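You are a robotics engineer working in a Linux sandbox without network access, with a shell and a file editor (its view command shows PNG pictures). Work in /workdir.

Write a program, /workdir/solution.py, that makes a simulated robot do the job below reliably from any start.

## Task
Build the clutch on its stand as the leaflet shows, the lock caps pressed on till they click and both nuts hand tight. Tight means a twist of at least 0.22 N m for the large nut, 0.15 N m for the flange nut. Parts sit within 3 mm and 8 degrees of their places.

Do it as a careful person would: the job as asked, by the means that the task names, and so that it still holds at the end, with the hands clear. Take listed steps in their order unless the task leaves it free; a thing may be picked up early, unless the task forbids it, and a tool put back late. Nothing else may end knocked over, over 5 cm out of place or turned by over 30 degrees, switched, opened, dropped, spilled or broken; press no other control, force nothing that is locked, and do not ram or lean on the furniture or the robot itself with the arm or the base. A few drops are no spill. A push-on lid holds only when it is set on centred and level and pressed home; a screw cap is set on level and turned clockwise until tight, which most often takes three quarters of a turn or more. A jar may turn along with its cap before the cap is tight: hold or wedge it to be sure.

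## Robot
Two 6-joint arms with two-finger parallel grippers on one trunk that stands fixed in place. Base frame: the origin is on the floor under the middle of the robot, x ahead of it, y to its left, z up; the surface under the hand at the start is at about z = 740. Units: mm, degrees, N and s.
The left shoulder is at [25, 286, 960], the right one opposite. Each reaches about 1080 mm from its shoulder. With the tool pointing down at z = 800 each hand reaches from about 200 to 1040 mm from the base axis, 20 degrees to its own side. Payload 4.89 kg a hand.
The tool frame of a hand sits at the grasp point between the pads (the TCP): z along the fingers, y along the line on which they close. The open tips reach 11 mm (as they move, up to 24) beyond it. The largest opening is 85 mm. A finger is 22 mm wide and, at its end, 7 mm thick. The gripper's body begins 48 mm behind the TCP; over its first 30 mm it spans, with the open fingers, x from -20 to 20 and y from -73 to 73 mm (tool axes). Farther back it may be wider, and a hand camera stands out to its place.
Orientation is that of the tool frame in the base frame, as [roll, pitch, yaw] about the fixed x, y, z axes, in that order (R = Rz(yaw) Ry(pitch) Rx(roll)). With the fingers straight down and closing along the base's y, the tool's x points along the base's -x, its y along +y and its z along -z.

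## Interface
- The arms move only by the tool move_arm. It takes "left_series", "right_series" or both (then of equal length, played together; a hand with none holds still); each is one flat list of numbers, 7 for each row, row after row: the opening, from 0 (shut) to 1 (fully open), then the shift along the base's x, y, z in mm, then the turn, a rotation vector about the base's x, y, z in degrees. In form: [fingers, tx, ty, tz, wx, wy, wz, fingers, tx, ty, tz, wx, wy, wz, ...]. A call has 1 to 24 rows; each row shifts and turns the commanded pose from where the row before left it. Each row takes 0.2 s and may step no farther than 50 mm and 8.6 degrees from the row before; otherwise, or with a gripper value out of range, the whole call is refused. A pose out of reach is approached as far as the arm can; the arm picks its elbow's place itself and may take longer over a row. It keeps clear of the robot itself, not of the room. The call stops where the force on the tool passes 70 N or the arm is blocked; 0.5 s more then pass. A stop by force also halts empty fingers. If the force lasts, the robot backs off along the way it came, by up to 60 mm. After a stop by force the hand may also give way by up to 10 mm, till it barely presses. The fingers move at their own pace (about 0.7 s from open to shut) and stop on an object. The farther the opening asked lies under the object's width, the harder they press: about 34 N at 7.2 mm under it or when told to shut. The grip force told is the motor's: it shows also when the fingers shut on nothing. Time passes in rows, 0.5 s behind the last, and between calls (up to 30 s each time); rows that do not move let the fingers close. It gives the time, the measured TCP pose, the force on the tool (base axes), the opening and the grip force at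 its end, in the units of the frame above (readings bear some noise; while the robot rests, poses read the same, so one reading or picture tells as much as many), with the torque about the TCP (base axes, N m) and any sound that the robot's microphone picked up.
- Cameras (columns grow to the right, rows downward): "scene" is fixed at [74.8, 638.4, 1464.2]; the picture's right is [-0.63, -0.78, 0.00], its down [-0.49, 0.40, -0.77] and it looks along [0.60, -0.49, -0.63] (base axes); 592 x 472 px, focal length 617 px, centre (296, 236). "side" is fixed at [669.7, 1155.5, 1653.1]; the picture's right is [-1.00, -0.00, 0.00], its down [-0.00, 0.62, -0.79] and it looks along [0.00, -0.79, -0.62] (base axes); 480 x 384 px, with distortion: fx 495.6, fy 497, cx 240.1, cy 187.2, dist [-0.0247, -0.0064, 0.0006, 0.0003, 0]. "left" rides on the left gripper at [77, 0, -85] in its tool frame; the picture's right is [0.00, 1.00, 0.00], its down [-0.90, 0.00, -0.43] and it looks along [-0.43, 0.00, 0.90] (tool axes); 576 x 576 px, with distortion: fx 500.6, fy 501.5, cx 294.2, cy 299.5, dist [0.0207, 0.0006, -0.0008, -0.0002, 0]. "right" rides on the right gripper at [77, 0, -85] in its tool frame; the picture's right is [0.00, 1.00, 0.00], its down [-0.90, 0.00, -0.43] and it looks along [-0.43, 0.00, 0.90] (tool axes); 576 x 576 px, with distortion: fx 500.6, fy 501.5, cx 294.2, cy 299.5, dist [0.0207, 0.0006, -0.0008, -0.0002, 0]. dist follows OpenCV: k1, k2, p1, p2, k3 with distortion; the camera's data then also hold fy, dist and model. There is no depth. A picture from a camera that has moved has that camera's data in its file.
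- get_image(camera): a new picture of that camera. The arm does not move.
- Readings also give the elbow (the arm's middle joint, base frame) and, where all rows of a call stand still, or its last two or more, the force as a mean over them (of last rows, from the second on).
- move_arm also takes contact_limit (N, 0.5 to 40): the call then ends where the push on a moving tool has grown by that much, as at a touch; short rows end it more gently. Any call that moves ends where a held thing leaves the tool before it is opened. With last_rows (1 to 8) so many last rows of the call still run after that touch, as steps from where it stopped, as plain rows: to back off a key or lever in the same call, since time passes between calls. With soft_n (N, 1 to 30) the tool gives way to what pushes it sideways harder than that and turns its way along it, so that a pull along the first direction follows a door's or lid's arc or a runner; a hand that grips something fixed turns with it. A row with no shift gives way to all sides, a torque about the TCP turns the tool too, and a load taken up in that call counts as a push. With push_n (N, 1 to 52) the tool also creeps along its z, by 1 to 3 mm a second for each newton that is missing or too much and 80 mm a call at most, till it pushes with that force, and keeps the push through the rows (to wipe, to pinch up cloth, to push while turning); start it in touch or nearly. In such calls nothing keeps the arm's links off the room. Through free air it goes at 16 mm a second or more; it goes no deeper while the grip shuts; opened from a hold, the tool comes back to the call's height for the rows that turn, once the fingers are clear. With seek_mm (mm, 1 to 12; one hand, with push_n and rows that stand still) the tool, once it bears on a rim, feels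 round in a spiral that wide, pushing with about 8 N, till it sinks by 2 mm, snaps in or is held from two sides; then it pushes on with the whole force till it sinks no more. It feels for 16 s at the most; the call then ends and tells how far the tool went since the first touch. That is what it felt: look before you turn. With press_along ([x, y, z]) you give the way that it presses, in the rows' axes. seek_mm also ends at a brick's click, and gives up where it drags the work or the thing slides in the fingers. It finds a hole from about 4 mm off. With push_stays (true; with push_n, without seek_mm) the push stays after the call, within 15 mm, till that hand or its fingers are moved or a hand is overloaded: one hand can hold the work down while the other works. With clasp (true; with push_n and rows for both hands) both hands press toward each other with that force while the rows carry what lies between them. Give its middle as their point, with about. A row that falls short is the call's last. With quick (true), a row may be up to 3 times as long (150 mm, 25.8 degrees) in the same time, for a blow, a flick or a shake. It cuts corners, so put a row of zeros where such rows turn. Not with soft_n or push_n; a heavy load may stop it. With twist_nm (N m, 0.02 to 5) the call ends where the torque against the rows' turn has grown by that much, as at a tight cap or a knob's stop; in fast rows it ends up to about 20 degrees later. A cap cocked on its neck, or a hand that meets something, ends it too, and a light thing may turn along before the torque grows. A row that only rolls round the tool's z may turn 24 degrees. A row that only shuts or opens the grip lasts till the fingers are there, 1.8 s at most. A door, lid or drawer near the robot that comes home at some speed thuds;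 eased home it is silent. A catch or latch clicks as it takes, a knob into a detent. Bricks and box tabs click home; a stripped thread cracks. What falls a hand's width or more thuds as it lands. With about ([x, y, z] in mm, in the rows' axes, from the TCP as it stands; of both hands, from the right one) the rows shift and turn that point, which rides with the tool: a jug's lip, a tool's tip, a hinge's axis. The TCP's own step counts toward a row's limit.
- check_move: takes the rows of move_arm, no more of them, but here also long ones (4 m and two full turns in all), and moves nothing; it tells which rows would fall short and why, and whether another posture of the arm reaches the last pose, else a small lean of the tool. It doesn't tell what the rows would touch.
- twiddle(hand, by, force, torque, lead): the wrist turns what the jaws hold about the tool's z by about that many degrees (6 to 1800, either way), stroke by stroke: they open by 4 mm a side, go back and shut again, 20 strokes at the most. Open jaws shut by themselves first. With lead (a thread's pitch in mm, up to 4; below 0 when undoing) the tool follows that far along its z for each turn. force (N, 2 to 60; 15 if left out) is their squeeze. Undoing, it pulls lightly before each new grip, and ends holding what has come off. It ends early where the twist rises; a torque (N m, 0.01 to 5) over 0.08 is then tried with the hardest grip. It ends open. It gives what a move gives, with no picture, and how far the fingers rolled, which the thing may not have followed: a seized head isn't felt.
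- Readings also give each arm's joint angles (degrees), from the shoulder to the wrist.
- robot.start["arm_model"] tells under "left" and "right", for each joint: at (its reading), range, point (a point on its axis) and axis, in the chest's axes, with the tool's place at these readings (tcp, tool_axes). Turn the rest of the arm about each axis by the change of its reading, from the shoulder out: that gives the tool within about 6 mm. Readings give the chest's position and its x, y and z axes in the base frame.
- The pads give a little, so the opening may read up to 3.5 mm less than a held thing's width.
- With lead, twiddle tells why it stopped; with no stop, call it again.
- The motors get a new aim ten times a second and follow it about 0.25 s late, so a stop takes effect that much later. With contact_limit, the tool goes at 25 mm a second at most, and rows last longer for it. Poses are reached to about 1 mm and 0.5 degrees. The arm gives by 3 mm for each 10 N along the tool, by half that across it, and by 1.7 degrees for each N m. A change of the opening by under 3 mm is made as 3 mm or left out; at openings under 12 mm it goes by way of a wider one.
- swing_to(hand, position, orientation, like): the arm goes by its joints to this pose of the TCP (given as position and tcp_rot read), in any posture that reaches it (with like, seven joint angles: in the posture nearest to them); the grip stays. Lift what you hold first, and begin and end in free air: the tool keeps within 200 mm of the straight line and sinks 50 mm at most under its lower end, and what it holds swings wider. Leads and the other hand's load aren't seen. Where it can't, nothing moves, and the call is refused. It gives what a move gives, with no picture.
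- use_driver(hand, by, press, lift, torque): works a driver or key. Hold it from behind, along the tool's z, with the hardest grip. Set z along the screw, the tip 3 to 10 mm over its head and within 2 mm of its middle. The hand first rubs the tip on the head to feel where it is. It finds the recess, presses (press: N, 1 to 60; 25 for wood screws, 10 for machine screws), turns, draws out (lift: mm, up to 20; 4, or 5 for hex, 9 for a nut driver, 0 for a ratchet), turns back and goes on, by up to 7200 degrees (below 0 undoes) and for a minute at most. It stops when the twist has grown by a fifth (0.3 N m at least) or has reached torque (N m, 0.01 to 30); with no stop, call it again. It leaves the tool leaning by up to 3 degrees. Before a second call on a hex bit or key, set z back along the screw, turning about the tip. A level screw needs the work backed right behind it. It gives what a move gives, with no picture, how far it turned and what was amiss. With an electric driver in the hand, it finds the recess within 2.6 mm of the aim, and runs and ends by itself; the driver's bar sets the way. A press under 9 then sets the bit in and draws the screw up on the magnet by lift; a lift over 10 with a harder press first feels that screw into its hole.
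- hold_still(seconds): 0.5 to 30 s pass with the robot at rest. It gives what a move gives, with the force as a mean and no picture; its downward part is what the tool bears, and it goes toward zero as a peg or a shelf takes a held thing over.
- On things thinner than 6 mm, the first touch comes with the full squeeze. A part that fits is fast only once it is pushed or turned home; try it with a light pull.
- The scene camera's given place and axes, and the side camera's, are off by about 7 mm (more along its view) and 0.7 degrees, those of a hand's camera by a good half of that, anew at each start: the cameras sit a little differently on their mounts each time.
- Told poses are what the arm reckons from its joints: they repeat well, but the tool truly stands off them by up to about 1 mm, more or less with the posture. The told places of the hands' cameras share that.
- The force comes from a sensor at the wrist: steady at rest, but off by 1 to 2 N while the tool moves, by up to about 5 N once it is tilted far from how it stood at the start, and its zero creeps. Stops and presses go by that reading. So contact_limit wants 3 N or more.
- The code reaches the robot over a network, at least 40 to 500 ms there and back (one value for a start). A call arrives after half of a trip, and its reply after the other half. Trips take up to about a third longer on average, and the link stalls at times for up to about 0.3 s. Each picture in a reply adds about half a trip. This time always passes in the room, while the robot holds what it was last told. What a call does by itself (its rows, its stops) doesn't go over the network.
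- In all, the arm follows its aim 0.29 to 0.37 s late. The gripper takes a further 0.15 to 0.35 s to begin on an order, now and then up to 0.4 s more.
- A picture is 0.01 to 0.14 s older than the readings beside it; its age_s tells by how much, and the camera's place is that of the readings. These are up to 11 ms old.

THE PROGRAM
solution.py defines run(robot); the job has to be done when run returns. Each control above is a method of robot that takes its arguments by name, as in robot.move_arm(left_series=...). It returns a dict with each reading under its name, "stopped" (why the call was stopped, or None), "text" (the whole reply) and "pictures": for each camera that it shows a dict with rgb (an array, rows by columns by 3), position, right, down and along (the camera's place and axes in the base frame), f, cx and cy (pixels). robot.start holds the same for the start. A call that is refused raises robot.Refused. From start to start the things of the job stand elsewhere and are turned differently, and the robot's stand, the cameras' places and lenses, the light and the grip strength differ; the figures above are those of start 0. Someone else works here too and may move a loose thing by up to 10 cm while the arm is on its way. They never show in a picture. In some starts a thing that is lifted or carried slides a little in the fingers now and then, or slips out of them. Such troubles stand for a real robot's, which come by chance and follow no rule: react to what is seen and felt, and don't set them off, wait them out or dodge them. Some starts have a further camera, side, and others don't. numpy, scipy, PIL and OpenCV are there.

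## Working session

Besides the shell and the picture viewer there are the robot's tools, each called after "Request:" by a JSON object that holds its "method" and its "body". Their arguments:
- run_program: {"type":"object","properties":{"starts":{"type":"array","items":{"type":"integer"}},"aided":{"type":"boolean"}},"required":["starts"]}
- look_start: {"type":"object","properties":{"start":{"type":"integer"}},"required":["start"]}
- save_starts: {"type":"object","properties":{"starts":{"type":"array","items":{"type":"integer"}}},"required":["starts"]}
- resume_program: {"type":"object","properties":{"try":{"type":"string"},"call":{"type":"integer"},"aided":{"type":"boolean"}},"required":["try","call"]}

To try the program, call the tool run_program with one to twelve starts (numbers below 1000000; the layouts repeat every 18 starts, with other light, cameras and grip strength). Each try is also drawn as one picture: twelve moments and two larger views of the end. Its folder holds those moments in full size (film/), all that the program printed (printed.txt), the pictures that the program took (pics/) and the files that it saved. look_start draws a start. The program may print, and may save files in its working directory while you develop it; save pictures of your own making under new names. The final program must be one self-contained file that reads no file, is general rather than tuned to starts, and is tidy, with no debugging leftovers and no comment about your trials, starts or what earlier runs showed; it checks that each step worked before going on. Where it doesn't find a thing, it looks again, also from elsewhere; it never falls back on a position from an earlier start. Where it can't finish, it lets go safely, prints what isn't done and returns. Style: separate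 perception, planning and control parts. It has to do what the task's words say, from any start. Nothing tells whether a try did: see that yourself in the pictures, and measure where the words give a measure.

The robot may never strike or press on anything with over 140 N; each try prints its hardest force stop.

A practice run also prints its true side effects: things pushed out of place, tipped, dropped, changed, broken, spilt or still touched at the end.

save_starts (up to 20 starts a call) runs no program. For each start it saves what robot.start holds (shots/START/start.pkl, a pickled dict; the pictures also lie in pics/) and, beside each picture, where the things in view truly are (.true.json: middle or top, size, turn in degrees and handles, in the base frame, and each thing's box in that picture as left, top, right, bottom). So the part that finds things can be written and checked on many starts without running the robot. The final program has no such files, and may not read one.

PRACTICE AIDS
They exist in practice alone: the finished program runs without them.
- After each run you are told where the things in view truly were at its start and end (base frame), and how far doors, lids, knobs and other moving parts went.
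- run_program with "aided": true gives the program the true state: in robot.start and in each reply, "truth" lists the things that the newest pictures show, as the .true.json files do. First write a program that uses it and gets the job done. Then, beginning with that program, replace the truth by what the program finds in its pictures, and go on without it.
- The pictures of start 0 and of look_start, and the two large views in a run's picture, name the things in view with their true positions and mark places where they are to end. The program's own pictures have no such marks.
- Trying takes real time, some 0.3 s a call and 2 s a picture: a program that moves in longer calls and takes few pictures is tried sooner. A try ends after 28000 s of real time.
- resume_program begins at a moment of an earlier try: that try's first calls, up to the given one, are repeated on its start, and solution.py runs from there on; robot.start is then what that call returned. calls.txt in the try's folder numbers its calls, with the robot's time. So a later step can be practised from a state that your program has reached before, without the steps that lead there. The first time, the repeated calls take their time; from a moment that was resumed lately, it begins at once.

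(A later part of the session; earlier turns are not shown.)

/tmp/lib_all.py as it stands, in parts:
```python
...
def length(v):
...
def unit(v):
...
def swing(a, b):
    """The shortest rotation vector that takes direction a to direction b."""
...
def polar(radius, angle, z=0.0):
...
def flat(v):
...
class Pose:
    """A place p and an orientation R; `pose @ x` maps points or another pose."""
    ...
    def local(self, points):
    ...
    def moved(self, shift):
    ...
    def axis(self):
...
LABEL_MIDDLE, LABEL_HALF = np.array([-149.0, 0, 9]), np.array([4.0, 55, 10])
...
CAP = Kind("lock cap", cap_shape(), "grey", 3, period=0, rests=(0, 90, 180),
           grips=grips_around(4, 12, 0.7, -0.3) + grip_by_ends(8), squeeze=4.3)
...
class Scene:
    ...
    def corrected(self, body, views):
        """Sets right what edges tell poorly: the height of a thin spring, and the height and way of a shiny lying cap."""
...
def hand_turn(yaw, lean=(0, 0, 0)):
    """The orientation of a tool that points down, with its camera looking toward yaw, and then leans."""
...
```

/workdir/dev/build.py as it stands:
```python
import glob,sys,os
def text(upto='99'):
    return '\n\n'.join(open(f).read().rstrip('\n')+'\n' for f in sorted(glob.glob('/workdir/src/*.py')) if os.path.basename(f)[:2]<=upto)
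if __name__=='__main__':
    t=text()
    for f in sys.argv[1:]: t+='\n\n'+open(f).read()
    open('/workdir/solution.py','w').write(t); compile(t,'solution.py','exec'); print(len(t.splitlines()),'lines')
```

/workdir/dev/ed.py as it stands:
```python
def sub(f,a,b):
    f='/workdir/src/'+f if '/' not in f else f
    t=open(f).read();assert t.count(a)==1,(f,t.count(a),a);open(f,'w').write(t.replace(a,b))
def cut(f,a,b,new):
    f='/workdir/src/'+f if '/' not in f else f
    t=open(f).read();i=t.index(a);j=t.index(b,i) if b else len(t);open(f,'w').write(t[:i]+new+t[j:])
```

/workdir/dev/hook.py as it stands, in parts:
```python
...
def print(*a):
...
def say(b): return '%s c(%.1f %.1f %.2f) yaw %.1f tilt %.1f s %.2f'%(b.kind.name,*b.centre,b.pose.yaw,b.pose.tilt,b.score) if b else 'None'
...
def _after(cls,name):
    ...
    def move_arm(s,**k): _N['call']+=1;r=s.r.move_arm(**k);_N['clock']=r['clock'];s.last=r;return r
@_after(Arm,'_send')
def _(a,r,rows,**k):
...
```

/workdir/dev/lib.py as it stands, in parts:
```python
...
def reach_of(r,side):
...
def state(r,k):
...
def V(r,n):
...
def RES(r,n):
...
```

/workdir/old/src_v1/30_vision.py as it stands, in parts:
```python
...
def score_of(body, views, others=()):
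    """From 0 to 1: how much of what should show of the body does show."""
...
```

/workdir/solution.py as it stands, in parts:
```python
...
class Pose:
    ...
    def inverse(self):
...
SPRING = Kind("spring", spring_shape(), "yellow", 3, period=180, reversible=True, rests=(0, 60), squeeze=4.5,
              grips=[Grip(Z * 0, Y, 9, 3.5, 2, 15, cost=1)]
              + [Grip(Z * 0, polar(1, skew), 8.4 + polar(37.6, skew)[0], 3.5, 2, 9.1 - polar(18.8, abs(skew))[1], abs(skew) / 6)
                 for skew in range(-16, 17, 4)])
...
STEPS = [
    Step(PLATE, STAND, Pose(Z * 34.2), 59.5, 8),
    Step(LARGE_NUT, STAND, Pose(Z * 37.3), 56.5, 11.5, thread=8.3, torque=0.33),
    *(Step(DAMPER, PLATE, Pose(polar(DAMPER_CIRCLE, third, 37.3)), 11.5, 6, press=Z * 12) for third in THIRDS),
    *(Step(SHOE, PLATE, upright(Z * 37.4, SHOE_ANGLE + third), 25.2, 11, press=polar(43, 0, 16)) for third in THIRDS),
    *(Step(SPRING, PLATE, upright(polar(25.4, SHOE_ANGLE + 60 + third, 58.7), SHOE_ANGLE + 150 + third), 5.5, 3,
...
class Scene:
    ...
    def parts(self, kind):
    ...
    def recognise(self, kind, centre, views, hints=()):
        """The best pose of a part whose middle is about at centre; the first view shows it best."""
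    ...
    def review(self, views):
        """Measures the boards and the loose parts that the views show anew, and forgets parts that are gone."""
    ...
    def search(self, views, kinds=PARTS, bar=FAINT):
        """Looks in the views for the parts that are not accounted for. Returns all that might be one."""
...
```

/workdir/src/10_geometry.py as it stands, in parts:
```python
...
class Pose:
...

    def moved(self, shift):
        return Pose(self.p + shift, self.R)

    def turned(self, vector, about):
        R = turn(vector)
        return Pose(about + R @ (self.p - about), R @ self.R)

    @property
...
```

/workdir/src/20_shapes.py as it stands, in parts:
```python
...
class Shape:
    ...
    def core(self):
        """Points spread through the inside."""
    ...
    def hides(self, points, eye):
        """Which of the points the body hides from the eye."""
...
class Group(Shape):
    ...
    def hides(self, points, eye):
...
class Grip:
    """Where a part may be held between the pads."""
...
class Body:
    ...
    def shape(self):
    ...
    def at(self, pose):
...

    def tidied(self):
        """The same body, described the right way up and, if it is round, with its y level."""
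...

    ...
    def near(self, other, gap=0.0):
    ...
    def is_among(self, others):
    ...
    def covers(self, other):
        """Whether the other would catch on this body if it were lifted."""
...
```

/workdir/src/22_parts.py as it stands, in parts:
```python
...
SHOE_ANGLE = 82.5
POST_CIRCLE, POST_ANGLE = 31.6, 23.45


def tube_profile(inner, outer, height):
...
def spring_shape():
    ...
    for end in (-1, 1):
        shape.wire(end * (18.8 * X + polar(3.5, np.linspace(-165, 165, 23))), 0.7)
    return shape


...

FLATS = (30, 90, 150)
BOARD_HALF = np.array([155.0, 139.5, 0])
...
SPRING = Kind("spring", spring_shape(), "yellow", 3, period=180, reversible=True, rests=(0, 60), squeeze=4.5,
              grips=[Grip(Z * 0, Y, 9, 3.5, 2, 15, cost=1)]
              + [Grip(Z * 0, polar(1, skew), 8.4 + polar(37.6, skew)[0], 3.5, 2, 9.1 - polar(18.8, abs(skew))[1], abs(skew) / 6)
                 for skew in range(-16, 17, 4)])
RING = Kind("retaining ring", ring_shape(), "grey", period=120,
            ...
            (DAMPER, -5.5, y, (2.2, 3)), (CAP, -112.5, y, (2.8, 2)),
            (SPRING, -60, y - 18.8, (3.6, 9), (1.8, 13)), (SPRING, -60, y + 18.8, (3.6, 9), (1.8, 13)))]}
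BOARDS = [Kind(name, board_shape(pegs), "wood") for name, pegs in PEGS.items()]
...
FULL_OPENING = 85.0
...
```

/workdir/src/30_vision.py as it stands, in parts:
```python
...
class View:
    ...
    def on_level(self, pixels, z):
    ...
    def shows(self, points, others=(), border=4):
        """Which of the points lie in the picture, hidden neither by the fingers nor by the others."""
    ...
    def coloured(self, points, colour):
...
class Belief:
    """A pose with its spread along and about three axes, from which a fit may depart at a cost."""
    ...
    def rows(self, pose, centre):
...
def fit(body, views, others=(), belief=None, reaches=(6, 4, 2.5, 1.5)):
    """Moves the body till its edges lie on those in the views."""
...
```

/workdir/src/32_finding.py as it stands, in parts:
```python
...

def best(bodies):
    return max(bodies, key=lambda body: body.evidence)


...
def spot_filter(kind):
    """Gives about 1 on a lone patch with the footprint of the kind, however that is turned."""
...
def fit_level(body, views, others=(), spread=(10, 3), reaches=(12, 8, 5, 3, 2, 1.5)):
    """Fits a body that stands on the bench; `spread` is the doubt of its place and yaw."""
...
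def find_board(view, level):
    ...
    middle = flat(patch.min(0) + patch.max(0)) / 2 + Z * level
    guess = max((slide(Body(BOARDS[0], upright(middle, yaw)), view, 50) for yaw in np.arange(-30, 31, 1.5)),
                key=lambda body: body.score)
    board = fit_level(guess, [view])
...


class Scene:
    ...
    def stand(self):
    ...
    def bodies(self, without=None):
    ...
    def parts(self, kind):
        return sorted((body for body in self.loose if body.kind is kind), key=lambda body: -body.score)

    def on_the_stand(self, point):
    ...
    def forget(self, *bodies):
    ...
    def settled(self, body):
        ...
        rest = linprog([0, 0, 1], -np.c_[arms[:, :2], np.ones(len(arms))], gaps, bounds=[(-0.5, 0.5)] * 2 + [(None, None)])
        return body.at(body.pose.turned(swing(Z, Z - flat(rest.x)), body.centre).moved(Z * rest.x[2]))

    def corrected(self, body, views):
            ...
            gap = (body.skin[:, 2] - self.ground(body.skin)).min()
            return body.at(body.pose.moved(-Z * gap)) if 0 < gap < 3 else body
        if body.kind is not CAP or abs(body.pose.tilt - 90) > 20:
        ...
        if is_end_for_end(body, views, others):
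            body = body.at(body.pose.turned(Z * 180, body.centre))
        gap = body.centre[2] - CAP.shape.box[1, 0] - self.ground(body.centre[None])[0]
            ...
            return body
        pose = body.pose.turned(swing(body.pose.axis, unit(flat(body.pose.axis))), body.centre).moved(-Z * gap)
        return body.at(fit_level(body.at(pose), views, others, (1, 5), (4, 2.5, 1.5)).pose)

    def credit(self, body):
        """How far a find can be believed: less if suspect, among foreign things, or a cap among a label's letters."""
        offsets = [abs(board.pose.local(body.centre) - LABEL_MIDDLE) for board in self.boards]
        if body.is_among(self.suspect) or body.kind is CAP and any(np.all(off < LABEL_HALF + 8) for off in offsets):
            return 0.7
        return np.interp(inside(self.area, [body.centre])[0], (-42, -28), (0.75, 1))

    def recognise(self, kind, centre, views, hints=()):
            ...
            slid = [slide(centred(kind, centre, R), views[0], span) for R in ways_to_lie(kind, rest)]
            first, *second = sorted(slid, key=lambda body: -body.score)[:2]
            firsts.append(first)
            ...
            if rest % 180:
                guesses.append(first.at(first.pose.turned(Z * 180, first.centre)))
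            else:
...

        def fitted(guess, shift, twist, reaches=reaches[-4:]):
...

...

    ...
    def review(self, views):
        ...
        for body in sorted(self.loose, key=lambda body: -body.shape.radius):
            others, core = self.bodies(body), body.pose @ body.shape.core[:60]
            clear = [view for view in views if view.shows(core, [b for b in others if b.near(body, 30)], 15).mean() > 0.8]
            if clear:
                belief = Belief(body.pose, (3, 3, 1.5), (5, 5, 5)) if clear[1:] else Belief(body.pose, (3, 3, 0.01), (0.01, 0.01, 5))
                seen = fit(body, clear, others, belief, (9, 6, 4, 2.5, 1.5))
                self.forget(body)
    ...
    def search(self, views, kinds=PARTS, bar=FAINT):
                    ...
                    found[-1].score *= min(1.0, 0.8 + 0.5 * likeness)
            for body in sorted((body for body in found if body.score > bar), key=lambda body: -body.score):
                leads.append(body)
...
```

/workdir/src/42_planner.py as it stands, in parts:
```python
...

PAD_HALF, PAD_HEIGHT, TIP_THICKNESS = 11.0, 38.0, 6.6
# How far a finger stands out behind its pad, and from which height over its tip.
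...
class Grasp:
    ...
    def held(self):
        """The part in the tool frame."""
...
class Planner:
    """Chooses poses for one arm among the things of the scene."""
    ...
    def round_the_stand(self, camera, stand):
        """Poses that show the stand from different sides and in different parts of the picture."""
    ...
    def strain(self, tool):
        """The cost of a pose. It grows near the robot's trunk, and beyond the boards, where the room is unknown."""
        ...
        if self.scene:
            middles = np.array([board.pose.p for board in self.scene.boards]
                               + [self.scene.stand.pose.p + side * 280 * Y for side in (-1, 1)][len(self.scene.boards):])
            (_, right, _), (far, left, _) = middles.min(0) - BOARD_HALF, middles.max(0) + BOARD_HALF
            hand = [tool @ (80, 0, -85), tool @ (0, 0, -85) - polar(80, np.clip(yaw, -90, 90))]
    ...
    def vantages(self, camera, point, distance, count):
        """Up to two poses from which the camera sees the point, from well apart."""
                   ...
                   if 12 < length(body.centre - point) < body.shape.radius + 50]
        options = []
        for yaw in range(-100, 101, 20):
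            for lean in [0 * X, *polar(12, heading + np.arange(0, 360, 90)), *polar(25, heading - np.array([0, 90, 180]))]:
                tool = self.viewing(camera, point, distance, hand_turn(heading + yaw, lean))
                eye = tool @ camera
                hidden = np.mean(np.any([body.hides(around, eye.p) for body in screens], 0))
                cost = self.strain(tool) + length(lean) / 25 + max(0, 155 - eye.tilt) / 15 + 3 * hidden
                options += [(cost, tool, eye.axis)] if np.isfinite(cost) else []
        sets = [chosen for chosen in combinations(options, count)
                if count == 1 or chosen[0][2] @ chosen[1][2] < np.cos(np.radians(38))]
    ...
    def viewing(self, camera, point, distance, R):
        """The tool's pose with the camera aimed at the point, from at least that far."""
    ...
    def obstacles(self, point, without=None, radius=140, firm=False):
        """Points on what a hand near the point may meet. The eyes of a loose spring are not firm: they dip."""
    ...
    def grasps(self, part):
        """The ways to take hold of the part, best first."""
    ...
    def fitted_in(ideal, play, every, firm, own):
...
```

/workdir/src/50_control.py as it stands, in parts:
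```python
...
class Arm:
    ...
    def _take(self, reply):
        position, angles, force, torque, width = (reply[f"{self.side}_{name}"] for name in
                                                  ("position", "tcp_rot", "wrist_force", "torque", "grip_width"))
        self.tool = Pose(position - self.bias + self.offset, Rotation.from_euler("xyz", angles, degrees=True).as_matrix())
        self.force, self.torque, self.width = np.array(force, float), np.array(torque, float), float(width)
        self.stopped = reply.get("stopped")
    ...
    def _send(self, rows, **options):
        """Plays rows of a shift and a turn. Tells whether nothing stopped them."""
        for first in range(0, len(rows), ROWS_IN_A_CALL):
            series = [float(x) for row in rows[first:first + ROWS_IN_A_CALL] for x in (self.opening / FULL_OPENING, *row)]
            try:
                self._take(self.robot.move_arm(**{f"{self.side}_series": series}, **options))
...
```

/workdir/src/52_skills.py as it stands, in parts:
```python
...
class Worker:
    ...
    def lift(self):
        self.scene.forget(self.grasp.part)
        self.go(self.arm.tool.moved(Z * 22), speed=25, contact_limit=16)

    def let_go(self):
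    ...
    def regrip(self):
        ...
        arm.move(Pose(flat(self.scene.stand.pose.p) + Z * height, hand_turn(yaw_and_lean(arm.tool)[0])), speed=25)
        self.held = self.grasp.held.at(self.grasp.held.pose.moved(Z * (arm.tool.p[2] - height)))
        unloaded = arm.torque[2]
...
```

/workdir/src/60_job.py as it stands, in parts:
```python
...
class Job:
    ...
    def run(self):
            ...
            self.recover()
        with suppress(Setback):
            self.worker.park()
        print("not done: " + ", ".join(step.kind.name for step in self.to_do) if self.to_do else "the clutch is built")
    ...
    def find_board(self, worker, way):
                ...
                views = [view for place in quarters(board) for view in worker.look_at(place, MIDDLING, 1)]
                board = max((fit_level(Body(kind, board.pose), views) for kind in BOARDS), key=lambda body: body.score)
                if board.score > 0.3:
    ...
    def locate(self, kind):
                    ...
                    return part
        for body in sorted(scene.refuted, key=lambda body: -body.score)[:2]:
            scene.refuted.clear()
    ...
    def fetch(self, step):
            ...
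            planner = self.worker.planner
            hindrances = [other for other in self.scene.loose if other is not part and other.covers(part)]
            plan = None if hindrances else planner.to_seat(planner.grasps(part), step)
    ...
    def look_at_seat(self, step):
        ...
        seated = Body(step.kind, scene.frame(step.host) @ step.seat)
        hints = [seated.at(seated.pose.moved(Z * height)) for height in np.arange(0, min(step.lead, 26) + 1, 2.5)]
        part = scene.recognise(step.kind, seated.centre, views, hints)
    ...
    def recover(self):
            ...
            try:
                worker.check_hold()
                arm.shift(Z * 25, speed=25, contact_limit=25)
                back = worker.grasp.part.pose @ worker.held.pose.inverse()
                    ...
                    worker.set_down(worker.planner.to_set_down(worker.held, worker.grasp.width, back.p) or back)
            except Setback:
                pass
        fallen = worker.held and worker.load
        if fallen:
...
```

View /workdir/view/a.png

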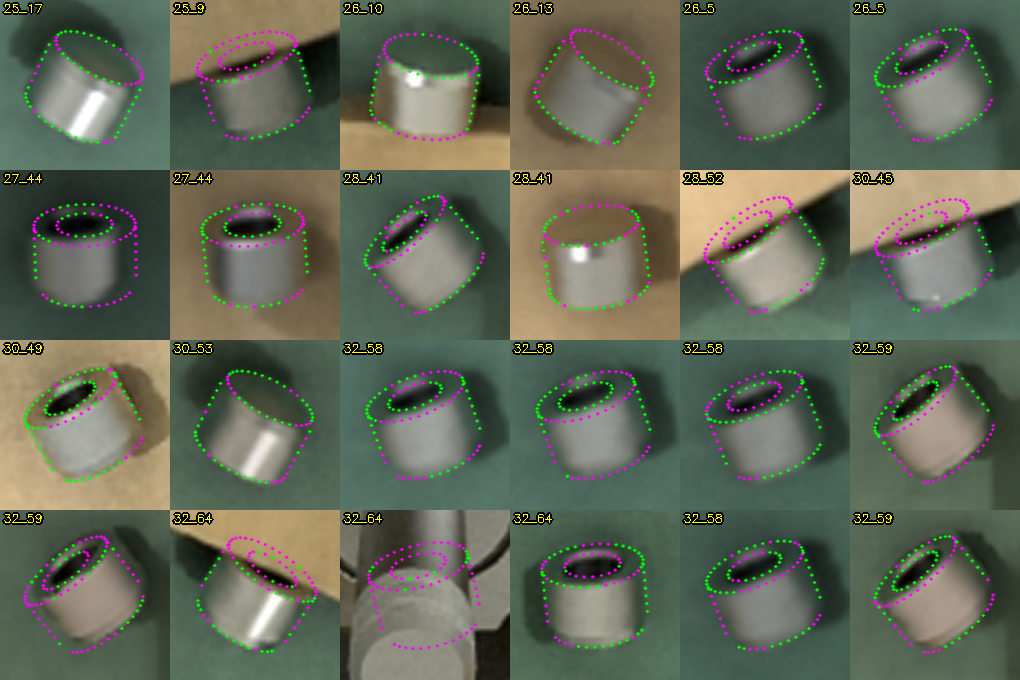

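```bash
cd /workdir; cat > /tmp/a.py <<'E'
from ed import *
sub('32_finding.py','''        """How far a find can be believed: less if suspect, among foreign things, or a cap among a label's letters."""
        offsets = [abs(board.pose.local(body.centre) - LABEL_MIDDLE) for board in self.boards]
        if body.is_among(self.suspect) or body.kind is CAP and any(np.all(off < LABEL_HALF + 8) for off in offsets):
            return 0.7''','''        """How far a find can be believed: less among foreign things, and where other things can pass for a cap."""
        offsets = [abs(board.pose.local(body.centre) - LABEL_MIDDLE) for board in self.boards]
        on_a_label = any(np.all(offset < LABEL_HALF + 8) for offset in offsets)
        if body.kind is CAP and (on_a_label or body.is_among(self.suspect)):
            return 0.7''')
sub('52_skills.py','''        self.scene.forget(self.grasp.part)
''','''        self.scene.forget(self.grasp.part)
        self.scene.suspect.clear()
''')
sub('60_job.py','''            try:
                worker.check_hold()''','''            with suppress(Setback):
                worker.check_hold()''')
sub('60_job.py','''            except Setback:
                pass
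''','')
E
dev/py /tmp/a.py; awk 'length>120 {print FILENAME":"FNR": "$0}' src/*.py; python3 -m pyflakes --version; python3 -m pycodestyle --version
```

```text
src/22_parts.py:131:               + [Grip(Z * 0, polar(1, skew), 8.4 + polar(37.6, skew)[0], 3.5, 2, 9.1 - polar(18.8, abs(skew))[1], abs(skew) / 6)
src/30_vision.py:156:         hits = np.concatenate([[1]] + [view.coloured(points, body.kind.colour) for view, points in shown if len(points)])
src/32_finding.py:16:     corners = np.clip(view.on_level([(0, 0), (width, 0), (0, height), (width, height)], level), middle - 350, middle + 350)
src/32_finding.py:58:         likeness = cv2.GaussianBlur(cv2.filter2D(mask, -1, spot_filter(kind), borderType=cv2.BORDER_CONSTANT), (0, 0), 1)
src/32_finding.py:88:     """Fits a held part. One view tells little of a small one's distance and tilt, so these are kept unless it has slid."""
src/32_finding.py:97:         slid = max((fit(body.at(guess), [view], (), loose, reaches) for guess in guesses), key=lambda fitted: fitted.score)
src/32_finding.py:191:         rest = linprog([0, 0, 1], -np.c_[arms[:, :2], np.ones(len(arms))], gaps, bounds=[(-0.5, 0.5)] * 2 + [(None, None)])
src/32_finding.py:195:         """Sets right what edges tell poorly: the height of a thin spring, and the height and way of a shiny lying cap."""
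src/32_finding.py:245:         level = fitted(found.at(found.pose.turned(swing(found.pose.axis, axis), found.centre)), (2, 2, 2), (0.003, 0.003, 5))
src/32_finding.py:271:             clear = [view for view in views if view.shows(core, [b for b in others if b.near(body, 30)], 15).mean() > 0.8]
src/32_finding.py:273:                 belief = Belief(body.pose, (3, 3, 1.5), (5, 5, 5)) if clear[1:] else Belief(body.pose, (3, 3, 0.01), (0.01, 0.01, 5))
src/42_planner.py:85:             tools = (self.viewing(camera, stand.centre + aside, distance, hand_turn(heading + yaw, polar(lean - less, heading + 90)))
src/42_planner.py:99:                                + [self.scene.stand.pose.p + side * 280 * Y for side in (-1, 1)][len(self.scene.boards):])
src/42_planner.py:104:             cost += max(0, x[0] - far, beside[0]) / 40 + max(0, beside.max() - 105) / 2 + max(0, x[2:].max() - far - 60) / 20
src/42_planner.py:116:             for lean in [0 * X, *polar(12, heading + np.arange(0, 360, 90)), *polar(25, heading - np.array([0, 90, 180]))]:
src/42_planner.py:144:         every, firm = (self.obstacles(part.centre, part, 125 + part.shape.radius, firm) - Z * sunk for firm in (False, True))
src/42_planner.py:158:                     found += self.fitted_in(Grasp(part, deepest, grip.width, 0, depth - least, cost), play, every, firm, own)
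src/42_planner.py:186:         """Orientations of the hand, from above, with the fingers closing along a line; the first is square to the axis."""
src/50_control.py:29:         self.tool = Pose(position - self.bias + self.offset, Rotation.from_euler("xyz", angles, degrees=True).as_matrix())
src/50_control.py:38:             series = [float(x) for row in rows[first:first + ROWS_IN_A_CALL] for x in (self.opening / FULL_OPENING, *row)]
src/52_skills.py:42:         way = planner.route(start, goal, self.held) if self.held else [planner.lifted(tool, height) for tool in (start, goal)]
src/60_job.py:98:             yield [flat(body.centre) + Z * scene.level] + (clutch if length(body.centre - scene.stand.centre) < 150 else [])
src/60_job.py:126:                 part = choice and self.inspect(max(choice, key=lambda body: body.score + scene.on_the_stand(body.centre)))
src/60_job.py:157:         grasps = sorted(planner.grasps(part), key=lambda grasp: grasp.cost + planner.righting(grasp.held, grasp.width)[0])
src/60_job.py:180:                 hindrances = hindrances or [other for other in self.scene.loose if other is not part and other.near(part, 20)]
python3.13: No module named pyflakes
python3.13: No module named pycodestyle
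```

```bash
cd /workdir; rm -rf old/src_032; cp -r src old/src_032; cat > /tmp/a.py <<'E'
from ed import *
sub('22_parts.py','''              grips=[Grip(Z * 0, Y, 9, 3.5, 2, 15, cost=1)]
              + [Grip(Z * 0, polar(1, skew), 8.4 + polar(37.6, skew)[0], 3.5, 2, 9.1 - polar(18.8, abs(skew))[1], abs(skew) / 6)
                 for skew in range(-16, 17, 4)])''','''              grips=[Grip(Z * 0, Y, 9, 3.5, 2, 15, cost=1)] + [grip_by_eyes(skew) for skew in range(-16, 17, 4)])''')
sub('22_parts.py','''FLATS = (30''','''def grip_by_eyes(skew):
    along, aside, _ = polar(SPRING_EYE, abs(skew))
    return Grip(Z * 0, polar(1, skew), 8.4 + 2 * along, 3.5, 2, play=9.1 - aside, cost=abs(skew) / 6)


FLATS = (30''')
sub('22_parts.py','''POST_CIRCLE, POST_ANGLE = 31.6, 23.45
''','''POST_CIRCLE, POST_ANGLE = 31.6, 23.45
SPRING_EYE = 18.8   # from the middle of the spring
''')
sub('22_parts.py','end * (18.8 * X','end * (SPRING_EYE * X')
sub('22_parts.py','y - 18.8','y - SPRING_EYE');sub('22_parts.py','y + 18.8','y + SPRING_EYE')
sub('30_vision.py','''        hits = np.concatenate([[1]] + [view.coloured(points, body.kind.colour) for view, points in shown if len(points)])
        borne *= min(1.0, 2 * hits.mean())''','''        hits = [view.coloured(points, body.kind.colour) for view, points in shown if len(points)]
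        borne *= min(1.0, 2 * np.concatenate([[1], *hits]).mean())''')
f='32_finding.py'
sub(f,'''    corners = np.clip(view.on_level([(0, 0), (width, 0), (0, height), (width, height)], level), middle - 350, middle + 350)
''','''    corners = view.on_level([(0, 0), (width, 0), (0, height), (width, height)], level)
    corners = np.clip(corners, middle - 350, middle + 350)
''')
sub(f,'''        likeness = cv2.GaussianBlur(cv2.filter2D(mask, -1, spot_filter(kind), borderType=cv2.BORDER_CONSTANT), (0, 0), 1)
''','''        likeness = cv2.filter2D(mask, -1, spot_filter(kind), borderType=cv2.BORDER_CONSTANT)
        likeness = cv2.GaussianBlur(likeness, (0, 0), 1)
''')
sub(f,"One view tells little of a small one's distance and tilt, so these are kept unless it has slid.","One view tells little of a small one's distance and tilt: they stay unless it has slid.")
sub(f,'''        slid = max((fit(body.at(guess), [view], (), loose, reaches) for guess in guesses), key=lambda fitted: fitted.score)
''','''        slid = max((fit(body.at(guess), [view], (), loose, reaches) for guess in guesses), key=score_of)
''')
sub(f,'''def best(bodies):''','''def score_of(body):
    return body.score


def ranked(bodies):
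    return sorted(bodies, key=score_of, reverse=True)


def best(bodies):''')
sub(f,'''for yaw in np.arange(-30, 31, 1.5)),
                key=lambda body: body.score)''','''for yaw in np.arange(-30, 31, 1.5)),
                key=score_of)''')
sub(f,'sorted((body for body in self.loose if body.kind is kind), key=lambda body: -body.score)','ranked(body for body in self.loose if body.kind is kind)')
sub(f,'sorted(slid, key=lambda body: -body.score)','ranked(slid)')
sub(f,'sorted((body for body in found if body.score > bar), key=lambda body: -body.score)','ranked(body for body in found if body.score > bar)')
sub('60_job.py','sorted(scene.refuted, key=lambda body: -body.score)','ranked(scene.refuted)')
sub('60_job.py','for kind in BOARDS), key=lambda body: body.score)','for kind in BOARDS), key=score_of)')
sub(f,'''        rest = linprog([0, 0, 1], -np.c_[arms[:, :2], np.ones(len(arms))], gaps, bounds=[(-0.5, 0.5)] * 2 + [(None, None)])
''','''        limits = [(-0.5, 0.5), (-0.5, 0.5), (None, None)]   # of the two slopes and the shift
        rest = linprog([0, 0, 1], -np.c_[arms[:, :2], np.ones(len(arms))], gaps, bounds=limits)
''')
sub(f,"Sets right what edges tell poorly: the height of a thin spring, and the height and way of a shiny lying cap.","Sets right what edges tell poorly: a thin spring's height, and the height and way of a shiny lying cap.")
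sub(f,'''        level = fitted(found.at(found.pose.turned(swing(found.pose.axis, axis), found.centre)), (2, 2, 2), (0.003, 0.003, 5))
''','''        level = fitted(found.turned(swing(found.pose.axis, axis)), (2, 2, 2), (0.003, 0.003, 5))
''')
sub('20_shapes.py','''    def tidied(self):''','''    def moved(self, shift):
        return self.at(self.pose.moved(shift))

    def turned(self, vector):
        return self.at(self.pose.turned(vector, self.centre))

    def tidied(self):''')
sub(f,'first.at(first.pose.turned(Z * 180, first.centre))','first.turned(Z * 180)')
sub(f,'body.at(body.pose.turned(Z * 180, body.centre))','body.turned(Z * 180)')
sub(f,'body.at(body.pose.moved(-Z * gap))','body.moved(-Z * gap)')
sub(f,'body.at(body.pose.turned(swing(Z, Z - flat(rest.x)), body.centre).moved(Z * rest.x[2]))','body.turned(swing(Z, Z - flat(rest.x))).moved(Z * rest.x[2])')
sub(f,'''        pose = body.pose.turned(swing(body.pose.axis, unit(flat(body.pose.axis))), body.centre).moved(-Z * gap)
        return body.at(fit_level(body.at(pose), views''','''        lying = body.turned(swing(body.pose.axis, unit(flat(body.pose.axis)))).moved(-Z * gap)
        return body.at(fit_level(lying, views''')
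sub('60_job.py','seated.at(seated.pose.moved(Z * height))','seated.moved(Z * height)')
sub('52_skills.py','self.grasp.held.at(self.grasp.held.pose.moved(Z * (arm.tool.p[2] - height)))','self.grasp.held.moved(Z * (arm.tool.p[2] - height))')
sub(f,'''            others, core = self.bodies(body), body.pose @ body.shape.core[:60]
            clear = [view for view in views if view.shows(core, [b for b in others if b.near(body, 30)], 15).mean() > 0.8]
            if clear:
                belief = Belief(body.pose, (3, 3, 1.5), (5, 5, 5)) if clear[1:] else Belief(body.pose, (3, 3, 0.01), (0.01, 0.01, 5))
                seen = fit(body, clear, others, belief, (9, 6, 4, 2.5, 1.5))''','''            others = [other for other in self.bodies(body) if other.near(body, 30)]
            clear = [view for view in views if view.shows(body.pose @ body.shape.core[:60], others, 15).mean() > 0.8]
            if clear:
                spread = ((3, 3, 1.5), (5, 5, 5)) if len(clear) > 1 else ((3, 3, 0.01), (0.01, 0.01, 5))
                seen = fit(body, clear, others, Belief(body.pose, *spread), (9, 6, 4, 2.5, 1.5))''')
f='42_planner.py'
sub(f,'''            tools = (self.viewing(camera, stand.centre + aside, distance, hand_turn(heading + yaw, polar(lean - less, heading + 90)))
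                     for less in (0, 10, 20, 30))
''','''            turns = (hand_turn(heading + yaw, polar(lean - less, heading + 90)) for less in (0, 10, 20, 30))
            tools = (self.viewing(camera, stand.centre + aside, distance, R) for R in turns)
''')
sub(f,'''            middles = np.array([board.pose.p for board in self.scene.boards]
                               + [self.scene.stand.pose.p + side * 280 * Y for side in (-1, 1)][len(self.scene.boards):])
''','''            supposed = [self.scene.stand.pose.p + side * 280 * Y for side in (-1, 1)]
            middles = np.array([board.pose.p for board in self.scene.boards] + supposed[len(self.scene.boards):])
''')
sub(f,'''            cost += max(0, x[0] - far, beside[0]) / 40 + max(0, beside.max() - 105) / 2 + max(0, x[2:].max() - far - 60) / 20
            cost += max(0, self''','''            cost += max(0, x[0] - far, beside[0]) / 40 + max(0, beside.max() - 105) / 2
            cost += max(0, x[2:].max() - far - 60) / 20 + max(0, self''')
sub(f,'''        options = []
        for yaw in range(-100, 101, 20):
            for lean in [0 * X, *polar(12, heading + np.arange(0, 360, 90)), *polar(25, heading - np.array([0, 90, 180]))]:
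                tool = self.viewing(camera, point, distance, hand_turn(heading + yaw, lean))
                eye = tool @ camera
                hidden = np.mean(np.any([body.hides(around, eye.p) for body in screens], 0))
                cost = self.strain(tool) + length(lean) / 25 + max(0, 155 - eye.tilt) / 15 + 3 * hidden
                options += [(cost, tool, eye.axis)] if np.isfinite(cost) else []
''','''        leans = [0 * X, *polar(12, heading + np.arange(0, 360, 90)), *polar(25, heading - np.array([0, 90, 180]))]
        options = []
        for yaw, lean in product(range(-100, 101, 20), leans):
            tool = self.viewing(camera, point, distance, hand_turn(heading + yaw, lean))
            eye = tool @ camera
            hidden = np.mean(np.any([body.hides(around, eye.p) for body in screens], 0))
            cost = self.strain(tool) + length(lean) / 25 + max(0, 155 - eye.tilt) / 15 + 3 * hidden
            options += [(cost, tool, eye.axis)] if np.isfinite(cost) else []
''')
sub(f,'''        every, firm = (self.obstacles(part.centre, part, 125 + part.shape.radius, firm) - Z * sunk for firm in (False, True))
''','''        every, firm = (self.obstacles(part.centre, part, 125 + part.shape.radius, only_firm) - Z * sunk
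                       for only_firm in (False, True))
''')
sub(f,'''                    found += self.fitted_in(Grasp(part, deepest, grip.width, 0, depth - least, cost), play, every, firm, own)
''','''                    ideal = Grasp(part, deepest, grip.width, 0, depth - least, cost)
                    found += self.fitted_in(ideal, play, every, firm, own)
''')
sub(f,"Orientations of the hand, from above, with the fingers closing along a line; the first is square to the axis.","Turns of the hand, from above, with the fingers closing along a line; the first is square to the axis.")
f='50_control.py'
sub(f,'''        self.tool = Pose(position - self.bias + self.offset, Rotation.from_euler("xyz", angles, degrees=True).as_matrix())
''','''        orientation = Rotation.from_euler("xyz", angles, degrees=True).as_matrix()
        self.tool = Pose(position - self.bias + self.offset, orientation)
''')
sub(f,'''        for first in range(0, len(rows), ROWS_IN_A_CALL):
            series = [float(x) for row in rows[first:first + ROWS_IN_A_CALL] for x in (self.opening / FULL_OPENING, *row)]
''','''        fingers = self.opening / FULL_OPENING
        for first in range(0, len(rows), ROWS_IN_A_CALL):
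            series = [float(x) for row in rows[first:first + ROWS_IN_A_CALL] for x in (fingers, *row)]
''')
sub('52_skills.py','''        way = planner.route(start, goal, self.held) if self.held else [planner.lifted(tool, height) for tool in (start, goal)]
''','''        if self.held:
            way = planner.route(start, goal, self.held)
        else:
            way = [planner.lifted(tool, height) for tool in (start, goal)]
''')
f='60_job.py'
sub(f,'''            yield [flat(body.centre) + Z * scene.level] + (clutch if length(body.centre - scene.stand.centre) < 150 else [])
''','''            near_the_stand = length(body.centre - scene.stand.centre) < 150
            yield [flat(body.centre) + Z * scene.level] + (clutch if near_the_stand else [])
''')
sub(f,'''                part = choice and self.inspect(max(choice, key=lambda body: body.score + scene.on_the_stand(body.centre)))
''','''                choice.sort(key=lambda body: -body.score - scene.on_the_stand(body.centre))
                part = choice and self.inspect(choice[0])
''')
sub(f,'''        grasps = sorted(planner.grasps(part), key=lambda grasp: grasp.cost + planner.righting(grasp.held, grasp.width)[0])
''','''        grasps = planner.grasps(part)
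        grasps.sort(key=lambda grasp: grasp.cost + planner.righting(grasp.held, grasp.width)[0])
''')
cut(f,'''            hindrances = [other for other in self.scene.loose if other is not part and other.covers(part)]''','''                    self.scene.suspect''','''            neighbours = [other for other in self.scene.loose if other is not part and other.near(part, 20)]
            on_top = [other for other in neighbours if other.covers(part)]
            plan = None if on_top else planner.to_seat(planner.grasps(part), step)
            if plan:
                self.worker.take(plan[0])
                self.worker.lift()
                return plan[1]
            if on_top or not self.put_aside(part):
                if not any(seen and self.put_aside(seen) for seen in map(self.inspect, on_top or neighbours)):
''')
E
dev/py /tmp/a.py; awk 'length>120 {print FILENAME":"FNR": "$0}' src/*.py; dev/py /tmp/b.py | head -8; cat > /tmp/c.py <<'E'
import ast,re,collections,build
t=build.text();tree=ast.parse(t)
words=collections.Counter(re.findall(r'\w+',re.sub(r'""".*?"""|#.*','',t)))
for n in ast.walk(tree):
    names=[]
    if isinstance(n,(ast.FunctionDef,ast.ClassDef)): names=[n.name]
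    elif isinstance(n,ast.Name) and isinstance(n.ctx,ast.Store): names=[n.id]
    elif isinstance(n,ast.Attribute) and isinstance(n.ctx,ast.Store):
        if len(re.findall(r'\.'+n.attr+r'\b',t))<2: print('attr',n.attr)
    elif isinstance(n,ast.alias): names=[n.asname or n.name]
    for x in names:
        if words[x]<2: print('unused',x)
    if isinstance(n,ast.FunctionDef):
        used={m.id for m in ast.walk(n) if isinstance(m,ast.Name) and isinstance(m.ctx,ast.Load)}
        for x in [a.arg for a in n.args.args]+[m.id for m in ast.walk(n) if isinstance(m,ast.Name) and isinstance(m.ctx,ast.Store)]:
            if x not in used and x not in('_',): print('local',n.name,x)
E
dev/py /tmp/c.py
```

```text
(25, 17) 90      [ 0.15 -0.28  0.88] 
(25, 9) 126      [-0.22  0.12  1.84] hold along -1.6 -1.5 last 1.3 s0.58 last 0.2 s0.58
(26, 10) 157      [-0.1   0.02  0.79] hold along -0.7 -0.7 last 0.5 s0.63 last 0.4 s0.62
(26, 13) 88      [ 0.08 -0.2  -0.66] hold along -0.1 0.0 last 0.5 s0.59 last 0.8 s0.60
(26, 5) 109      [0.13 0.29 1.18] 
(26, 5) 113 flip [0.06 0.17 1.41] 
(27, 44) 514 flip [0.2  0.38 1.05] hold along -0.7 -0.4 last 0.7 s0.38 last 0.3 s0.36
(27, 44) 548      [-0.01 -0.1  -0.3 ] 
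unused __matmul__
unused TIP_THICKNESS
attr force
```

```bash
cd /workdir; cat > /tmp/a.py <<'E'
from ed import *
sub('42_planner.py','PAD_HALF, PAD_HEIGHT, TIP_THICKNESS = 11.0, 38.0, 6.6','PAD_HALF, PAD_HEIGHT = 11.0, 38.0')
sub('50_control.py','''        position, angles, force, torque, width = (reply[f"{self.side}_{name}"] for name in
                                                  ("position", "tcp_rot", "wrist_force", "torque", "grip_width"))''','''        position, angles, torque, width = (reply[f"{self.side}_{name}"]
                                           for name in ("position", "tcp_rot", "torque", "grip_width"))''')
sub('50_control.py','self.force, self.torque, self.width = np.array(force, float), np.array(torque, float), float(width)','self.torque, self.width = np.array(torque, float), float(width)')
sub('/workdir/dev/hook.py',"@_after(Arm,'_send')","@_after(Arm,'_take')\ndef _(a,r,rep): a.force=np.array(rep[a.side+'_wrist_force'],float)\n@_after(Arm,'_send')")
E
dev/py /tmp/a.py; cd dev; python3 build.py; grep -n -E "\.force|pickle|open\(|TODO|start [0-9]|trial" ../solution.py; cat > /tmp/b.py <<'E'
from lib import *
R=(32,64)
sc,S=state(R,8);pl=Planner(reach_of(R,'right'),sc)
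vs=[V(R,287),V(R,289)];t=time.time()
p=sc.parts(SPRING)[0];sc.review(vs);print([say(b) for b in sc.search(vs)])
for p in sc.parts(SPRING):
    g=pl.grasps(p);print(say(p),len(g),bool(pl.to_seat(g,STEPS[8])),bool(pl.to_set_down(g[0].held,g[0].width,p.centre,p)))
cam=vs[0].tool.inverse()@vs[0].pose
print(len(pl.vantages(cam,p.centre,180,2)),len(list(pl.round_the_stand(cam,sc.stand))),time.time()-t)
vs,b,t=RES(R,287);print(say(b),say(sc.corrected(sc.recognise(SPRING,t[2],vs,[b]),vs)))
E
./py /tmp/b.py
```

```text
2199 lines
['lock cap c(294.57 -396.44 742.85) yaw -93.5 tilt 87.6 s 0.43']
spring c(405.07 -440.12 743.86) yaw -145.6 tilt 59.4 s 0.77 160 False True
spring c(359.94 -364.76 752.57) yaw 164.7 tilt 0.3 s 0.67 1521 True True
spring c(388.03 -230.76 752.70) yaw 90.2 tilt 1.9 s 0.55 1688 True True
2 6 6.6514527797698975
spring c(405.07 -440.12 743.86) yaw -145.6 tilt 59.5 s 0.77 spring c(405.07 -440.12 743.14) yaw -145.6 tilt 59.7 s 0.77
```

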